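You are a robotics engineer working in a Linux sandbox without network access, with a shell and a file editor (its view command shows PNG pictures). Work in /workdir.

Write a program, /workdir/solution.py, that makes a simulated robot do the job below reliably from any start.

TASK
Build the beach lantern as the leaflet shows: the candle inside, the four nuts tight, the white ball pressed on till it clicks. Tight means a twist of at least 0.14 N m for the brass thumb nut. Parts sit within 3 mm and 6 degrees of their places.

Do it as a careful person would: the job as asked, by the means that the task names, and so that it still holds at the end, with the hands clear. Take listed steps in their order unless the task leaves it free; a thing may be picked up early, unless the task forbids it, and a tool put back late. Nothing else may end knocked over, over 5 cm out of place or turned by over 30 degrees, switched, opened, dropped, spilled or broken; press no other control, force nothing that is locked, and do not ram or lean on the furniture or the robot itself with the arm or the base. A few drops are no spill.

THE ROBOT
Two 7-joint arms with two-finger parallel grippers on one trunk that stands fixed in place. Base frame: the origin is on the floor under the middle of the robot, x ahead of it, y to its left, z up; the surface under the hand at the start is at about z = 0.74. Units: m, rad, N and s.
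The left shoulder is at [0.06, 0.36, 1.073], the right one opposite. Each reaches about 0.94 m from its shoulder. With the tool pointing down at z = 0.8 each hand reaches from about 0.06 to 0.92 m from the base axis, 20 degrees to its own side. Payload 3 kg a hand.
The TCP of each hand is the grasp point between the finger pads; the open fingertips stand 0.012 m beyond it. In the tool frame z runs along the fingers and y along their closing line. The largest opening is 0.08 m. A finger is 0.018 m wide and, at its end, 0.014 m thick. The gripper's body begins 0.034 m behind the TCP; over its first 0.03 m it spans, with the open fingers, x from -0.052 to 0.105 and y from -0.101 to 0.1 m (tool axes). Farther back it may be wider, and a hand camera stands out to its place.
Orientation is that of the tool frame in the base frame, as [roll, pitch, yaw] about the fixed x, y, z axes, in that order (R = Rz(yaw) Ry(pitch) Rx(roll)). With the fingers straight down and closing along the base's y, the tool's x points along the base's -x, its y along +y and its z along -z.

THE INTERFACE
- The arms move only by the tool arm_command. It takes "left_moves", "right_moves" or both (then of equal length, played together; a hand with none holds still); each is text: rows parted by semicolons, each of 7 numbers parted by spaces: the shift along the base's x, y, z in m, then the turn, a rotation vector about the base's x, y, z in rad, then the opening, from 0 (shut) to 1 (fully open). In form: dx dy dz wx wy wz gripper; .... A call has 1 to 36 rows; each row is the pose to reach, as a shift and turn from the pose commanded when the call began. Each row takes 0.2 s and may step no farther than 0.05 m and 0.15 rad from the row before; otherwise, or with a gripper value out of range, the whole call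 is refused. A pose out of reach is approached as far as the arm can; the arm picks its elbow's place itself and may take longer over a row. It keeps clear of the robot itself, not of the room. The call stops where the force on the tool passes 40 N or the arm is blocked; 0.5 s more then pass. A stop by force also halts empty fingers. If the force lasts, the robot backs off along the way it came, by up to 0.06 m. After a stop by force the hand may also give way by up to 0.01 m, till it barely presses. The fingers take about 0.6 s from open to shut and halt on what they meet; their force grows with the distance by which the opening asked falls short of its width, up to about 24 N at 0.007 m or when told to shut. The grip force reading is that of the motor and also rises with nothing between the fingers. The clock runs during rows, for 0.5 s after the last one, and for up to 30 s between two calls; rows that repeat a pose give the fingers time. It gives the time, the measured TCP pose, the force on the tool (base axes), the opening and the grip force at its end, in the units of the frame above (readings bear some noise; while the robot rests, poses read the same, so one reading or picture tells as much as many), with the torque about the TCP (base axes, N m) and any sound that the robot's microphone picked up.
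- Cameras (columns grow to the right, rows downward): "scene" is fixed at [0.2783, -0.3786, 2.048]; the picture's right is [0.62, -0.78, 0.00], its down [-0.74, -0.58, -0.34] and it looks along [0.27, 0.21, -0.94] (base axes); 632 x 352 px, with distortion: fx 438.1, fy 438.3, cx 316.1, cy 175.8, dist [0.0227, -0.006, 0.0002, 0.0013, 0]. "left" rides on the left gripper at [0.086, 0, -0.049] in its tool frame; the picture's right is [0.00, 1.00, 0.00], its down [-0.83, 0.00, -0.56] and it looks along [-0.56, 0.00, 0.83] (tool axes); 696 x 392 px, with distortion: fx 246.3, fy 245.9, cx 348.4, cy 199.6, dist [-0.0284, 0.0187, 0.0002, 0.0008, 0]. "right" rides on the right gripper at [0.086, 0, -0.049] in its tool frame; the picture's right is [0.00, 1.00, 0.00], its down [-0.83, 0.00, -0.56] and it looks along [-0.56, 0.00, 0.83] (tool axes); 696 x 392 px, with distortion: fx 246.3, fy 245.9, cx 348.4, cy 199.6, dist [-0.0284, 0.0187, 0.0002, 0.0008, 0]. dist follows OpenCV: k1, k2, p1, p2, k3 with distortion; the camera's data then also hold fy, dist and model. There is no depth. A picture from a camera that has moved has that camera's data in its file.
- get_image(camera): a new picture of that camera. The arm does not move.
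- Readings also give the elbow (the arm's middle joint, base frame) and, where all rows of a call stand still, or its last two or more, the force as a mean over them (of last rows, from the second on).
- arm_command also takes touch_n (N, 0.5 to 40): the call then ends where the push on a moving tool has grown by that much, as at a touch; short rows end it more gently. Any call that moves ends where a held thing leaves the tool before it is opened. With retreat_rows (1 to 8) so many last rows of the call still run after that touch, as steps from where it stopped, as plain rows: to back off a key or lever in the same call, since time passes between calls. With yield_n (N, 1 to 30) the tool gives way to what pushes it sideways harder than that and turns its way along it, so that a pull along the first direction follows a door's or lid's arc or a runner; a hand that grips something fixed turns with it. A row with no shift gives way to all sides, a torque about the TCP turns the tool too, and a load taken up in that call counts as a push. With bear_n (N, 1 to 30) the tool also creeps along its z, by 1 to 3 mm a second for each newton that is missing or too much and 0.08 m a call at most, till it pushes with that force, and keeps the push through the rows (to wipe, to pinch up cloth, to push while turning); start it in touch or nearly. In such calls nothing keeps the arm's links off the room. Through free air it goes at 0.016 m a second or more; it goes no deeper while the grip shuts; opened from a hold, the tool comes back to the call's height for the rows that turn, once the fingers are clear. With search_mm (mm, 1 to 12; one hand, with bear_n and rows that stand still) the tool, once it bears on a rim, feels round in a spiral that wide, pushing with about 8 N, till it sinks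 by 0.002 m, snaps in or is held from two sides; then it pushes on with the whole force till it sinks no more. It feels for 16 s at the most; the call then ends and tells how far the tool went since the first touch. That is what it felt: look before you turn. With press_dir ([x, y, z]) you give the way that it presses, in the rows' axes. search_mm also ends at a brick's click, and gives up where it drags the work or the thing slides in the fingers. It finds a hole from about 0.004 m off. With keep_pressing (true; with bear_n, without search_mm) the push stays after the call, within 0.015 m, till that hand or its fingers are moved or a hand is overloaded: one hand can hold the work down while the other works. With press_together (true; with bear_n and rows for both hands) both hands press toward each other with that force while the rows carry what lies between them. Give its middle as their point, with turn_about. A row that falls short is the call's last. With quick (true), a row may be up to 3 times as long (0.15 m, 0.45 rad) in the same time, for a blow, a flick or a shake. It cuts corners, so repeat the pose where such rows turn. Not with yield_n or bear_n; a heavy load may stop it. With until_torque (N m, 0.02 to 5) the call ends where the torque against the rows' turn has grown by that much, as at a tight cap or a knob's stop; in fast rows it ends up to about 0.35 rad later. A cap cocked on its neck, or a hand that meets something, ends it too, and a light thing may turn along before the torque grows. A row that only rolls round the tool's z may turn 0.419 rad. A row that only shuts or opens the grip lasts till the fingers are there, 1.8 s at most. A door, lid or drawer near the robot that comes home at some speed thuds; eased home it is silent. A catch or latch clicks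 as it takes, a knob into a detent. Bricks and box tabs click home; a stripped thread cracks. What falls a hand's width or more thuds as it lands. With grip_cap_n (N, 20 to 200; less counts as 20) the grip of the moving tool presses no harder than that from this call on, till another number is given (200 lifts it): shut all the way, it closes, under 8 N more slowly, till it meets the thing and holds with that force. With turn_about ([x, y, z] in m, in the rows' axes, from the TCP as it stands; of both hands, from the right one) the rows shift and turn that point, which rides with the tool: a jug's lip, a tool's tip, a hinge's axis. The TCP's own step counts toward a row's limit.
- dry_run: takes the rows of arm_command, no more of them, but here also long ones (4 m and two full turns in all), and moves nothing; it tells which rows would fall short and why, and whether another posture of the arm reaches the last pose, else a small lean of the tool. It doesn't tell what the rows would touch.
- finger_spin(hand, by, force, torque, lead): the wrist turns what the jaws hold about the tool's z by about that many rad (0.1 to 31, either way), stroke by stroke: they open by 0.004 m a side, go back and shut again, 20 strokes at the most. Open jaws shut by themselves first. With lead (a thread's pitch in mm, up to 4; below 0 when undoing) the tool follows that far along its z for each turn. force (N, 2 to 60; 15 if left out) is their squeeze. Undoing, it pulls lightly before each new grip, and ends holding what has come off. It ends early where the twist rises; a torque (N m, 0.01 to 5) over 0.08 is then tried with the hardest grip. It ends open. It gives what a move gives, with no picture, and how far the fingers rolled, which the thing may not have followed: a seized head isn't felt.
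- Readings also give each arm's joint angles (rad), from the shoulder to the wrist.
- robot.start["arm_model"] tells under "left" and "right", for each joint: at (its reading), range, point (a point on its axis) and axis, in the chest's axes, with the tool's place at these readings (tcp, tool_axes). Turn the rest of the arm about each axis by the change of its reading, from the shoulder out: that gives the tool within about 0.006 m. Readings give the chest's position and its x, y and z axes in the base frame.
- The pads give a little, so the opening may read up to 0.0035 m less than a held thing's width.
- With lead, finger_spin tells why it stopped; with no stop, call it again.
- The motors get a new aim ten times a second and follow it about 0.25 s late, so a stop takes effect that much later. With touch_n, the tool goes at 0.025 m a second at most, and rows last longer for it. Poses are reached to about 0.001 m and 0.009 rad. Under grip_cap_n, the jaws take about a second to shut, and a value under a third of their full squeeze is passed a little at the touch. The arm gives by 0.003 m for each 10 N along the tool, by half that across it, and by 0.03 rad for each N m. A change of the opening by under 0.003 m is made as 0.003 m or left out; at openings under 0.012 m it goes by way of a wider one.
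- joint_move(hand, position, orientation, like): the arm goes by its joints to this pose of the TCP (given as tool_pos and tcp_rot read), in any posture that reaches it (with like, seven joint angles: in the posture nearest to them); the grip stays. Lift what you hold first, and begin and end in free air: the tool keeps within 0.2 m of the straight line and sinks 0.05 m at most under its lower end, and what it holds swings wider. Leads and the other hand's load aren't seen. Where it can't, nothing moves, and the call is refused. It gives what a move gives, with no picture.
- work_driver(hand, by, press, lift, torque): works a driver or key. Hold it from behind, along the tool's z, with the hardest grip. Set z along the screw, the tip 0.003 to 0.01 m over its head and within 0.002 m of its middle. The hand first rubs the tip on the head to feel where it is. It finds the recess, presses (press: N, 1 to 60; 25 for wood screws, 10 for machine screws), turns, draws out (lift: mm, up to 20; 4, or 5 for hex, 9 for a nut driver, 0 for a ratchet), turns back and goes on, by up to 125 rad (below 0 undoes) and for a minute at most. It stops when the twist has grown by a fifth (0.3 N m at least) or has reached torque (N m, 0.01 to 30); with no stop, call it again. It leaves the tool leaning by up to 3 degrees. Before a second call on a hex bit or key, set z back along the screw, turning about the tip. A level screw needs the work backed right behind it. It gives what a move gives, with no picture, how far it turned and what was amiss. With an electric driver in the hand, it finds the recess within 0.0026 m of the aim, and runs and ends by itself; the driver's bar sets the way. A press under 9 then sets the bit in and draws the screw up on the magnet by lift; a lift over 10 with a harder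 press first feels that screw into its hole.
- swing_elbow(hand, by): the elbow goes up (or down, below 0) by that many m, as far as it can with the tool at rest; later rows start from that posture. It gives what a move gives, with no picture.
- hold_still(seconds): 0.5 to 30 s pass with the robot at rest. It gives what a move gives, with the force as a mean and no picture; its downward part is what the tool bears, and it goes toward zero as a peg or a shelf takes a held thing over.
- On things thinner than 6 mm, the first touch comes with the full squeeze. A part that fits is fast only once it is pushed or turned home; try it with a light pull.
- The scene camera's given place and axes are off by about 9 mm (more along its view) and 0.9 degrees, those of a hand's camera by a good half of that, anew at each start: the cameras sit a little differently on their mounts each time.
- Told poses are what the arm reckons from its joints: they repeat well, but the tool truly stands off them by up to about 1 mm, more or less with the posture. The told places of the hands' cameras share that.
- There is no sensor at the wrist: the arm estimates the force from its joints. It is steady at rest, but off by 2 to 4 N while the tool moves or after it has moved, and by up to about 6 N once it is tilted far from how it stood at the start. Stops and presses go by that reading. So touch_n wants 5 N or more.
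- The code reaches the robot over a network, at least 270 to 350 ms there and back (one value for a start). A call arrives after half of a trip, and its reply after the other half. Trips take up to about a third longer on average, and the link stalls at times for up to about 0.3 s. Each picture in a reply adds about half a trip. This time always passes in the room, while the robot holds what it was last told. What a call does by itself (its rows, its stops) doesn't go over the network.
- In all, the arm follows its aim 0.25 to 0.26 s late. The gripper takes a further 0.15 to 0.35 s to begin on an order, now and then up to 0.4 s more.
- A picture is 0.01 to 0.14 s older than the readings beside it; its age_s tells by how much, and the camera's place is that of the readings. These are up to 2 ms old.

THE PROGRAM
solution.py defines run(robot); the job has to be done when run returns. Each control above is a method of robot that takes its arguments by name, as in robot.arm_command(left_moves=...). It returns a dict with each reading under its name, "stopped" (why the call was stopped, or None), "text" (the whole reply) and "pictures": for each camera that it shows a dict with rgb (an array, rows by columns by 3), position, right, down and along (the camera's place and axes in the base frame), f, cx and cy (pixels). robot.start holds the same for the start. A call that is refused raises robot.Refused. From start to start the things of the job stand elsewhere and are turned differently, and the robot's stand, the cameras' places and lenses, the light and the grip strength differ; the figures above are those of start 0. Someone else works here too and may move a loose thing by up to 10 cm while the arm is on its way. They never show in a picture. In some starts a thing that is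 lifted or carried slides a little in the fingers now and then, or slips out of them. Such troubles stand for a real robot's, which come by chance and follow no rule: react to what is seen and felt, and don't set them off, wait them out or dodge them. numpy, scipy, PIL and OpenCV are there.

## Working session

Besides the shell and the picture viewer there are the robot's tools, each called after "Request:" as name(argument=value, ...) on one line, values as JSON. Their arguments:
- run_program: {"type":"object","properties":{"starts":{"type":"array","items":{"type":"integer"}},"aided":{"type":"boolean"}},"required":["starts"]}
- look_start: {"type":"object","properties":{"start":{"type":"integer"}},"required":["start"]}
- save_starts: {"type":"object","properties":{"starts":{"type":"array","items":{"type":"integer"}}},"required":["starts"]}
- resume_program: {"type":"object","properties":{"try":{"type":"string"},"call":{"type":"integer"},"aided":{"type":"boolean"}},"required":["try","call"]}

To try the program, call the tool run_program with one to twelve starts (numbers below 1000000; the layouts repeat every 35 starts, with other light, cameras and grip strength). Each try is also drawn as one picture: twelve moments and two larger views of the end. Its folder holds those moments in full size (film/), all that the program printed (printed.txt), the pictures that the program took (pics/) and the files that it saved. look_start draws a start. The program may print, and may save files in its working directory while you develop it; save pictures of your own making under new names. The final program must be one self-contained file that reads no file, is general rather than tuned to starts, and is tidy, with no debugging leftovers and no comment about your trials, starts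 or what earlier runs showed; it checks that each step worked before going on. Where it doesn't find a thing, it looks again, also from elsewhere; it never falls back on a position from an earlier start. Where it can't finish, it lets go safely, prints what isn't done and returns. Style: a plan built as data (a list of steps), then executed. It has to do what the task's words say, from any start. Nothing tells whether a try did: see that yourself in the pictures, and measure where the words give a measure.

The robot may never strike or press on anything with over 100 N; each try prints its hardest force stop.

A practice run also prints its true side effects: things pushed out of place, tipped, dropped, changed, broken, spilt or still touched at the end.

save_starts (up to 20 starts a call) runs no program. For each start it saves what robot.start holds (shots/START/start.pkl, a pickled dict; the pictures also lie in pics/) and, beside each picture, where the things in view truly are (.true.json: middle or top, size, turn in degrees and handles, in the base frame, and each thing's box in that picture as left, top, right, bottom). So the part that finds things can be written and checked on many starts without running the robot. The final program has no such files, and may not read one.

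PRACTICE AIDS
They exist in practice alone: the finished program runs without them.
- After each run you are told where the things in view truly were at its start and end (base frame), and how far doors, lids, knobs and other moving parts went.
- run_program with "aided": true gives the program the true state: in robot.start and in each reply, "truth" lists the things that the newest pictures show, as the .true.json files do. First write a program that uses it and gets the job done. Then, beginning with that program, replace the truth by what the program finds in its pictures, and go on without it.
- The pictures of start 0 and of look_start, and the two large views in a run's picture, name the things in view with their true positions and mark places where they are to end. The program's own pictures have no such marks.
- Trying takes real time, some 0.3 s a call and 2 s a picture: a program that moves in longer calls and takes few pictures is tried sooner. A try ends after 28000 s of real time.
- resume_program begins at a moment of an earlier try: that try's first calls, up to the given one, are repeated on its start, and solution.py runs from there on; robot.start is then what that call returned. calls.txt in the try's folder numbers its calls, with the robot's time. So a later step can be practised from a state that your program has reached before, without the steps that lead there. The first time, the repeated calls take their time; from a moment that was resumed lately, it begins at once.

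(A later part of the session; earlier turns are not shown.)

Request:
run_program(starts=[1,2,3,4,5,6,7,8])

```text
start 1: the program ran to its end; ended at 104 s after 40 calls; force stops 0; side effects: none; picture: runs/023_start1/film.png
truly, at the start (base frame, m): lantern base middle [0.559, -0.142, 0.809], turned -36.0 degrees; grooved post middle [0.591, 0.011, 0.802], turned -118.0 degrees; sea-glass pane middle [0.807, 0.0, 0.795], turned -2.0 degrees; grooved post middle [0.615, 0.056, 0.802], turned -118.0 degrees; sea-glass pane middle [0.808, 0.05, 0.795], turned -2.0 degrees; grooved post middle [0.638, 0.1, 0.802], turned -118.0 degrees; sea-glass pane middle [0.81, 0.1, 0.795], turned -2.0 degrees; grooved post middle [0.661, 0.144, 0.802], turned -118.0 degrees; sea-glass pane middle [0.811, 0.15, 0.795], turned -2.0 degrees; brass candle cup middle [0.576, -0.345, 0.749], turned 20.0 degrees; cream votive candle middle [0.835, -0.497, 0.769], turned 71.0 degrees; top frame middle [0.78, -0.35, 0.745], turned 0.0 degrees; copper hood middle [0.701, -0.525, 0.768], turned -124.0 degrees; brass thumb nut middle [0.756, -0.169, 0.746], turned -19.0 degrees; brass thumb nut middle [0.708, -0.207, 0.746], turned -79.0 degrees; brass thumb nut middle [0.556, -0.417, 0.746], turned 60.0 degrees
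truly, at the end (base frame, m): lantern base middle [0.559, -0.142, 0.809], turned -36.0 degrees; grooved post middle [0.591, 0.011, 0.802], turned -118.0 degrees; sea-glass pane middle [0.807, 0.0, 0.795], turned -2.0 degrees; grooved post middle [0.615, 0.056, 0.802], turned -118.0 degrees; sea-glass pane middle [0.808, 0.05, 0.795], turned -2.0 degrees; grooved post middle [0.638, 0.1, 0.802], turned -118.0 degrees; sea-glass pane middle [0.81, 0.1, 0.795], turned -2.0 degrees; grooved post middle [0.661, 0.144, 0.802], turned -118.0 degrees; sea-glass pane middle [0.811, 0.15, 0.795], turned -2.0 degrees; brass candle cup middle [0.576, -0.345, 0.749], turned 20.0 degrees; cream votive candle middle [0.835, -0.497, 0.769], turned 71.0 degrees; top frame middle [0.78, -0.35, 0.745], turned 0.0 degrees; copper hood middle [0.701, -0.525, 0.768], turned -124.0 degrees; brass thumb nut middle [0.756, -0.169, 0.746], turned -19.0 degrees; brass thumb nut middle [0.708, -0.207, 0.746], turned -79.0 degrees; brass thumb nut middle [0.556, -0.417, 0.746], turned 60.0 degrees
The lantern is built.

start 2: the program ran to its end; ended at 116 s after 39 calls; force stops 0; side effects: none; picture: runs/023_start2/film.png
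truly, at the start (base frame, m): lantern base middle [0.62, -0.032, 0.809], turned -175.0 degrees; grooved post middle [0.674, 0.107, 0.802], turned -87.0 degrees; sea-glass pane middle [0.773, 0.101, 0.795], turned -1.0 degrees; grooved post middle [0.671, 0.157, 0.802], turned -87.0 degrees; sea-glass pane middle [0.774, 0.151, 0.795], turned -1.0 degrees; grooved post middle [0.668, 0.207, 0.802], turned -87.0 degrees; sea-glass pane middle [0.776, 0.201, 0.795], turned -1.0 degrees; grooved post middle [0.665, 0.257, 0.802], turned -87.0 degrees; sea-glass pane middle [0.777, 0.251, 0.795], turned -1.0 degrees; brass candle cup middle [0.596, -0.146, 0.749], turned -88.0 degrees; cream votive candle middle [0.665, -0.151, 0.769], turned -16.0 degrees; top frame middle [0.788, -0.237, 0.745], turned -90.0 degrees; copper hood middle [0.889, -0.37, 0.768], turned -23.0 degrees; brass thumb nut middle [0.733, -0.101, 0.746], turned -51.0 degrees; brass thumb nut middle [0.485, -0.028, 0.746], turned 98.0 degrees; brass thumb nut middle [0.74, -0.013, 0.746], turned 166.0 degrees
truly, at the end (base frame, m): lantern base middle [0.62, -0.032, 0.809], turned -175.0 degrees; grooved post middle [0.674, 0.107, 0.802], turned -87.0 degrees; sea-glass pane middle [0.773, 0.101, 0.795], turned -1.0 degrees; grooved post middle [0.671, 0.157, 0.802], turned -87.0 degrees; sea-glass pane middle [0.774, 0.151, 0.795], turned -1.0 degrees; grooved post middle [0.668, 0.207, 0.802], turned -87.0 degrees; sea-glass pane middle [0.776, 0.201, 0.795], turned -1.0 degrees; grooved post middle [0.665, 0.257, 0.802], turned -87.0 degrees; sea-glass pane middle [0.777, 0.251, 0.795], turned -1.0 degrees; brass candle cup middle [0.596, -0.146, 0.749], turned -88.0 degrees; cream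 votive candle middle [0.665, -0.151, 0.769], turned -16.0 degrees; top frame middle [0.788, -0.237, 0.745], turned -90.0 degrees; copper hood middle [0.889, -0.37, 0.768], turned -23.0 degrees; brass thumb nut middle [0.733, -0.101, 0.746], turned -51.0 degrees; brass thumb nut middle [0.485, -0.028, 0.746], turned 98.0 degrees; brass thumb nut middle [0.74, -0.013, 0.746], turned 166.0 degrees
The lantern is built.

start 3: the program ran to its end; ended at 109 s after 39 calls; force stops 0; side effects: none; picture: runs/023_start3/film.png
truly, at the start (base frame, m): lantern base middle [0.553, -0.027, 0.809], turned 176.0 degrees; grooved post middle [0.671, 0.098, 0.802], turned -89.0 degrees; sea-glass pane middle [0.816, 0.094, 0.795], turned 15.0 degrees; grooved post middle [0.671, 0.148, 0.802], turned -89.0 degrees; sea-glass pane middle [0.803, 0.142, 0.795], turned 15.0 degrees; grooved post middle [0.67, 0.198, 0.802], turned -89.0 degrees; sea-glass pane middle [0.79, 0.19, 0.795], turned 15.0 degrees; grooved post middle [0.669, 0.248, 0.802], turned -89.0 degrees; sea-glass pane middle [0.776, 0.238, 0.795], turned 15.0 degrees; brass candle cup middle [0.736, -0.349, 0.749], turned 68.0 degrees; cream votive candle middle [0.639, -0.364, 0.769], turned -85.0 degrees; top frame middle [0.791, -0.232, 0.745], turned -84.0 degrees; copper hood middle [0.646, -0.164, 0.768], turned 31.0 degrees; brass thumb nut middle [0.704, 0.012, 0.746], turned 104.0 degrees; brass thumb nut middle [0.682, -0.046, 0.746], turned 77.0 degrees; brass thumb nut middle [0.745, -0.047, 0.746], turned -149.0 degrees
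truly, at the end (base frame, m): lantern base middle [0.553, -0.027, 0.809], turned 176.0 degrees; grooved post middle [0.671, 0.098, 0.802], turned -89.0 degrees; sea-glass pane middle [0.816, 0.094, 0.795], turned 15.0 degrees; grooved post middle [0.671, 0.148, 0.802], turned -89.0 degrees; sea-glass pane middle [0.803, 0.142, 0.795], turned 15.0 degrees; grooved post middle [0.67, 0.198, 0.802], turned -89.0 degrees; sea-glass pane middle [0.79, 0.19, 0.795], turned 15.0 degrees; grooved post middle [0.669, 0.248, 0.802], turned -89.0 degrees; sea-glass pane middle [0.776, 0.238, 0.795], turned 15.0 degrees; brass candle cup middle [0.736, -0.349, 0.749], turned 68.0 degrees; cream votive candle middle [0.639, -0.364, 0.769], turned -85.0 degrees; top frame middle [0.791, -0.232, 0.745], turned -84.0 degrees; copper hood middle [0.646, -0.164, 0.768], turned 31.0 degrees; brass thumb nut middle [0.704, 0.012, 0.746], turned 104.0 degrees; brass thumb nut middle [0.682, -0.046, 0.746], turned 77.0 degrees; brass thumb nut middle [0.745, -0.047, 0.746], turned -149.0 degrees
The lantern is built.

start 4: the program ran to its end; ended at 190 s after 69 calls; force stops 0; side effects: none; picture: runs/023_start4/film.png
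truly, at the start (base frame, m): lantern base middle [0.698, -0.035, 0.809], turned -96.0 degrees; grooved post middle [0.576, 0.085, 0.802], turned -116.0 degrees; sea-glass pane middle [0.789, 0.136, 0.795], turned -10.0 degrees; grooved post middle [0.598, 0.13, 0.802], turned -116.0 degrees; sea-glass pane middle [0.798, 0.185, 0.795], turned -10.0 degrees; grooved post middle [0.62, 0.174, 0.802], turned -116.0 degrees; sea-glass pane middle [0.807, 0.234, 0.795], turned -10.0 degrees; grooved post middle [0.642, 0.219, 0.802], turned -116.0 degrees; sea-glass pane middle [0.816, 0.283, 0.795], turned -10.0 degrees; brass candle cup middle [0.657, -0.415, 0.749], turned -174.0 degrees; cream votive candle middle [0.569, -0.072, 0.769], turned -168.0 degrees; top frame middle [0.8, -0.258, 0.745], turned -89.0 degrees; copper hood middle [0.935, -0.382, 0.768], turned 146.0 degrees; brass thumb nut middle [0.654, -0.209, 0.746], turned -91.0 degrees; brass thumb nut middle [0.64, -0.27, 0.746], turned 129.0 degrees; brass thumb nut middle [0.507, -0.264, 0.746], turned 54.0 degrees
truly, at the end (base frame, m): lantern base middle [0.698, -0.035, 0.809], turned -96.0 degrees; grooved post middle [0.576, 0.085, 0.802], turned -116.0 degrees; sea-glass pane middle [0.789, 0.136, 0.795], turned -10.0 degrees; grooved post middle [0.598, 0.13, 0.802], turned -116.0 degrees; sea-glass pane middle [0.798, 0.185, 0.795], turned -10.0 degrees; grooved post middle [0.62, 0.174, 0.802], turned -116.0 degrees; sea-glass pane middle [0.807, 0.234, 0.795], turned -10.0 degrees; grooved post middle [0.642, 0.219, 0.802], turned -116.0 degrees; sea-glass pane middle [0.816, 0.283, 0.795], turned -10.0 degrees; brass candle cup middle [0.657, -0.415, 0.749], turned -174.0 degrees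; cream votive candle middle [0.569, -0.072, 0.769], turned -168.0 degrees; top frame middle [0.8, -0.258, 0.745], turned -89.0 degrees; copper hood middle [0.935, -0.382, 0.768], turned 146.0 degrees; brass thumb nut middle [0.654, -0.209, 0.746], turned -91.0 degrees; brass thumb nut middle [0.64, -0.27, 0.746], turned 129.0 degrees; brass thumb nut middle [0.507, -0.264, 0.746], turned 54.0 degrees
Could not tilts: the left hand fell short.
Could not take the hands away: the right hand was stopped on its way.
Could not take the hands away: the right hand was stopped on its way.
Could not take the hands away: the right hand was stopped on its way.
Could not take the hands away: the right hand was stopped on its way.
Could not take the hands away: the right hand was stopped on its way.
Could not take the hands away: the right hand was stopped on its way.
Could not take the hands away: the right hand was stopped on its way.
Not done: take the hands away.

start 5: the program ran to its end; ended at 113 s after 40 calls; force stops 0; side effects: none; picture: runs/023_start5/film.png
truly, at the start (base frame, m): lantern base middle [0.679, -0.023, 0.809], turned 88.0 degrees; grooved post middle [0.62, 0.122, 0.802], turned -75.0 degrees; sea-glass pane middle [0.781, 0.091, 0.795], turned -6.0 degrees; grooved post middle [0.608, 0.17, 0.802], turned -75.0 degrees; sea-glass pane middle [0.786, 0.141, 0.795], turned -6.0 degrees; grooved post middle [0.595, 0.219, 0.802], turned -75.0 degrees; sea-glass pane middle [0.791, 0.191, 0.795], turned -6.0 degrees; grooved post middle [0.582, 0.267, 0.802], turned -75.0 degrees; sea-glass pane middle [0.796, 0.24, 0.795], turned -6.0 degrees; brass candle cup middle [0.597, -0.238, 0.749], turned -68.0 degrees; cream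 votive candle middle [0.494, -0.28, 0.769], turned 96.0 degrees; top frame middle [0.774, -0.291, 0.745], turned -96.0 degrees; copper hood middle [0.919, -0.378, 0.768], turned -84.0 degrees; brass thumb nut middle [0.767, -0.144, 0.746], turned -76.0 degrees; brass thumb nut middle [0.613, -0.124, 0.746], turned -15.0 degrees; brass thumb nut middle [0.86, -0.035, 0.749], turned 80.0 degrees
truly, at the end (base frame, m): lantern base middle [0.679, -0.023, 0.809], turned 88.0 degrees; grooved post middle [0.62, 0.122, 0.802], turned -75.0 degrees; sea-glass pane middle [0.781, 0.091, 0.795], turned -6.0 degrees; grooved post middle [0.608, 0.17, 0.802], turned -75.0 degrees; sea-glass pane middle [0.786, 0.141, 0.795], turned -6.0 degrees; grooved post middle [0.595, 0.219, 0.802], turned -75.0 degrees; sea-glass pane middle [0.791, 0.191, 0.795], turned -6.0 degrees; grooved post middle [0.582, 0.267, 0.802], turned -75.0 degrees; sea-glass pane middle [0.796, 0.24, 0.795], turned -6.0 degrees; brass candle cup middle [0.597, -0.238, 0.749], turned -68.0 degrees; cream votive candle middle [0.494, -0.28, 0.769], turned 96.0 degrees; top frame middle [0.774, -0.291, 0.745], turned -96.0 degrees; copper hood middle [0.919, -0.378, 0.768], turned -84.0 degrees; brass thumb nut middle [0.767, -0.144, 0.746], turned -76.0 degrees; brass thumb nut middle [0.613, -0.124, 0.746], turned -15.0 degrees; brass thumb nut middle [0.86, -0.035, 0.749], turned 80.0 degrees
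The lantern is built.

start 6: the program ran to its end; ended at 121 s after 40 calls; force stops 0; side effects: none; picture: runs/023_start6/film.png
truly, at the start (base frame, m): lantern base middle [0.58, -0.068, 0.809], turned -110.0 degrees; grooved post middle [0.723, 0.102, 0.802], turned -91.0 degrees; sea-glass pane middle [0.821, 0.14, 0.795], turned -1.0 degrees; grooved post middle [0.725, 0.152, 0.802], turned -91.0 degrees; sea-glass pane middle [0.822, 0.19, 0.795], turned -1.0 degrees; grooved post middle [0.726, 0.202, 0.802], turned -91.0 degrees; sea-glass pane middle [0.823, 0.24, 0.795], turned -1.0 degrees; grooved post middle [0.727, 0.252, 0.802], turned -91.0 degrees; sea-glass pane middle [0.825, 0.29, 0.795], turned -1.0 degrees; brass candle cup middle [0.644, 0.091, 0.749], turned -42.0 degrees; cream votive candle middle [0.69, -0.268, 0.769], turned 91.0 degrees; top frame middle [0.838, -0.237, 0.745], turned -90.0 degrees; copper hood middle [0.882, -0.402, 0.768], turned 122.0 degrees; brass thumb nut middle [0.809, -0.098, 0.746], turned -158.0 degrees; brass thumb nut middle [0.694, -0.079, 0.746], turned 61.0 degrees; brass thumb nut middle [0.633, -0.182, 0.746], turned -94.0 degrees
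truly, at the end (base frame, m): lantern base middle [0.58, -0.068, 0.809], turned -110.0 degrees; grooved post middle [0.723, 0.102, 0.802], turned -91.0 degrees; sea-glass pane middle [0.821, 0.14, 0.795], turned -1.0 degrees; grooved post middle [0.725, 0.152, 0.802], turned -91.0 degrees; sea-glass pane middle [0.822, 0.19, 0.795], turned -1.0 degrees; grooved post middle [0.726, 0.202, 0.802], turned -91.0 degrees; sea-glass pane middle [0.823, 0.24, 0.795], turned -1.0 degrees; grooved post middle [0.727, 0.252, 0.802], turned -91.0 degrees; sea-glass pane middle [0.825, 0.29, 0.795], turned -1.0 degrees; brass candle cup middle [0.644, 0.091, 0.749], turned -42.0 degrees; cream votive candle middle [0.69, -0.268, 0.769], turned 91.0 degrees; top frame middle [0.838, -0.237, 0.745], turned -90.0 degrees; copper hood middle [0.882, -0.402, 0.768], turned 122.0 degrees; brass thumb nut middle [0.809, -0.098, 0.746], turned -158.0 degrees; brass thumb nut middle [0.694, -0.079, 0.746], turned 61.0 degrees; brass thumb nut middle [0.633, -0.182, 0.746], turned -94.0 degrees
The lantern is built.

start 7: the program ran to its end; ended at 110 s after 42 calls; force stops 0; side effects: none; picture: runs/023_start7/film.png
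truly, at the start (base frame, m): lantern base middle [0.701, -0.058, 0.809], turned -93.0 degrees; grooved post middle [0.505, 0.06, 0.802], turned -112.0 degrees; sea-glass pane middle [0.801, 0.082, 0.795], turned -2.0 degrees; grooved post middle [0.524, 0.106, 0.802], turned -112.0 degrees; sea-glass pane middle [0.802, 0.132, 0.795], turned -2.0 degrees; grooved post middle [0.542, 0.153, 0.802], turned -112.0 degrees; sea-glass pane middle [0.804, 0.182, 0.795], turned -2.0 degrees; grooved post middle [0.561, 0.199, 0.802], turned -112.0 degrees; sea-glass pane middle [0.806, 0.232, 0.795], turned -2.0 degrees; brass candle cup middle [0.791, -0.283, 0.749], turned 146.0 degrees; cream votive candle middle [0.51, -0.146, 0.769], turned 122.0 degrees; top frame middle [0.844, -0.416, 0.745], turned -106.0 degrees; copper hood middle [0.55, -0.441, 0.768], turned 165.0 degrees; brass thumb nut middle [0.554, -0.06, 0.746], turned 24.0 degrees; brass thumb nut middle [0.828, -0.09, 0.754], turned 91.0 degrees; brass thumb nut middle [0.706, 0.072, 0.746], turned -74.0 degrees
truly, at the end (base frame, m): lantern base middle [0.701, -0.058, 0.809], turned -93.0 degrees; grooved post middle [0.505, 0.06, 0.802], turned -112.0 degrees; sea-glass pane middle [0.801, 0.082, 0.795], turned -2.0 degrees; grooved post middle [0.524, 0.106, 0.802], turned -112.0 degrees; sea-glass pane middle [0.802, 0.132, 0.795], turned -2.0 degrees; grooved post middle [0.542, 0.153, 0.802], turned -112.0 degrees; sea-glass pane middle [0.804, 0.182, 0.795], turned -2.0 degrees; grooved post middle [0.561, 0.199, 0.802], turned -112.0 degrees; sea-glass pane middle [0.806, 0.232, 0.795], turned -2.0 degrees; brass candle cup middle [0.791, -0.283, 0.749], turned 146.0 degrees; cream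 votive candle middle [0.51, -0.146, 0.769], turned 122.0 degrees; top frame middle [0.844, -0.416, 0.745], turned -106.0 degrees; copper hood middle [0.55, -0.441, 0.768], turned 165.0 degrees; brass thumb nut middle [0.554, -0.06, 0.746], turned 24.0 degrees; brass thumb nut middle [0.828, -0.09, 0.754], turned 91.0 degrees; brass thumb nut middle [0.706, 0.072, 0.746], turned -74.0 degrees
The lantern is built.

start 8: the program ran to its end; ended at 122 s after 41 calls; force stops 0; side effects: none; picture: runs/023_start8/film.png
truly, at the start (base frame, m): lantern base middle [0.528, -0.047, 0.809], turned -118.0 degrees; grooved post middle [0.655, 0.015, 0.802], turned -96.0 degrees; sea-glass pane middle [0.804, 0.059, 0.795], turned 8.0 degrees; grooved post middle [0.66, 0.065, 0.802], turned -96.0 degrees; sea-glass pane middle [0.797, 0.109, 0.795], turned 8.0 degrees; grooved post middle [0.665, 0.115, 0.802], turned -96.0 degrees; sea-glass pane middle [0.791, 0.159, 0.795], turned 8.0 degrees; grooved post middle [0.67, 0.165, 0.802], turned -96.0 degrees; sea-glass pane middle [0.784, 0.208, 0.795], turned 8.0 degrees; brass candle cup middle [0.517, -0.357, 0.749], turned 98.0 degrees; cream votive candle middle [0.592, -0.456, 0.769], turned 115.0 degrees; top frame middle [0.749, -0.299, 0.745], turned -76.0 degrees; copper hood middle [0.847, -0.476, 0.768], turned -28.0 degrees; brass thumb nut middle [0.691, 0.252, 0.746], turned -75.0 degrees; brass thumb nut middle [0.804, -0.115, 0.754], turned 68.0 degrees; brass thumb nut middle [0.68, -0.081, 0.746], turned 9.0 degrees
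truly, at the end (base frame, m): lantern base middle [0.528, -0.047, 0.809], turned -118.0 degrees; grooved post middle [0.655, 0.015, 0.802], turned -96.0 degrees; sea-glass pane middle [0.804, 0.059, 0.795], turned 8.0 degrees; grooved post middle [0.66, 0.065, 0.802], turned -96.0 degrees; sea-glass pane middle [0.797, 0.109, 0.795], turned 8.0 degrees; grooved post middle [0.665, 0.115, 0.802], turned -96.0 degrees; sea-glass pane middle [0.791, 0.159, 0.795], turned 8.0 degrees; grooved post middle [0.67, 0.165, 0.802], turned -96.0 degrees; sea-glass pane middle [0.784, 0.208, 0.795], turned 8.0 degrees; brass candle cup middle [0.517, -0.357, 0.749], turned 98.0 degrees; cream votive candle middle [0.592, -0.456, 0.769], turned 115.0 degrees; top frame middle [0.749, -0.299, 0.745], turned -76.0 degrees; copper hood middle [0.847, -0.476, 0.768], turned -28.0 degrees; brass thumb nut middle [0.691, 0.252, 0.746], turned -75.0 degrees; brass thumb nut middle [0.804, -0.115, 0.754], turned 68.0 degrees; brass thumb nut middle [0.68, -0.081, 0.746], turned 9.0 degrees
The lantern is built.
```

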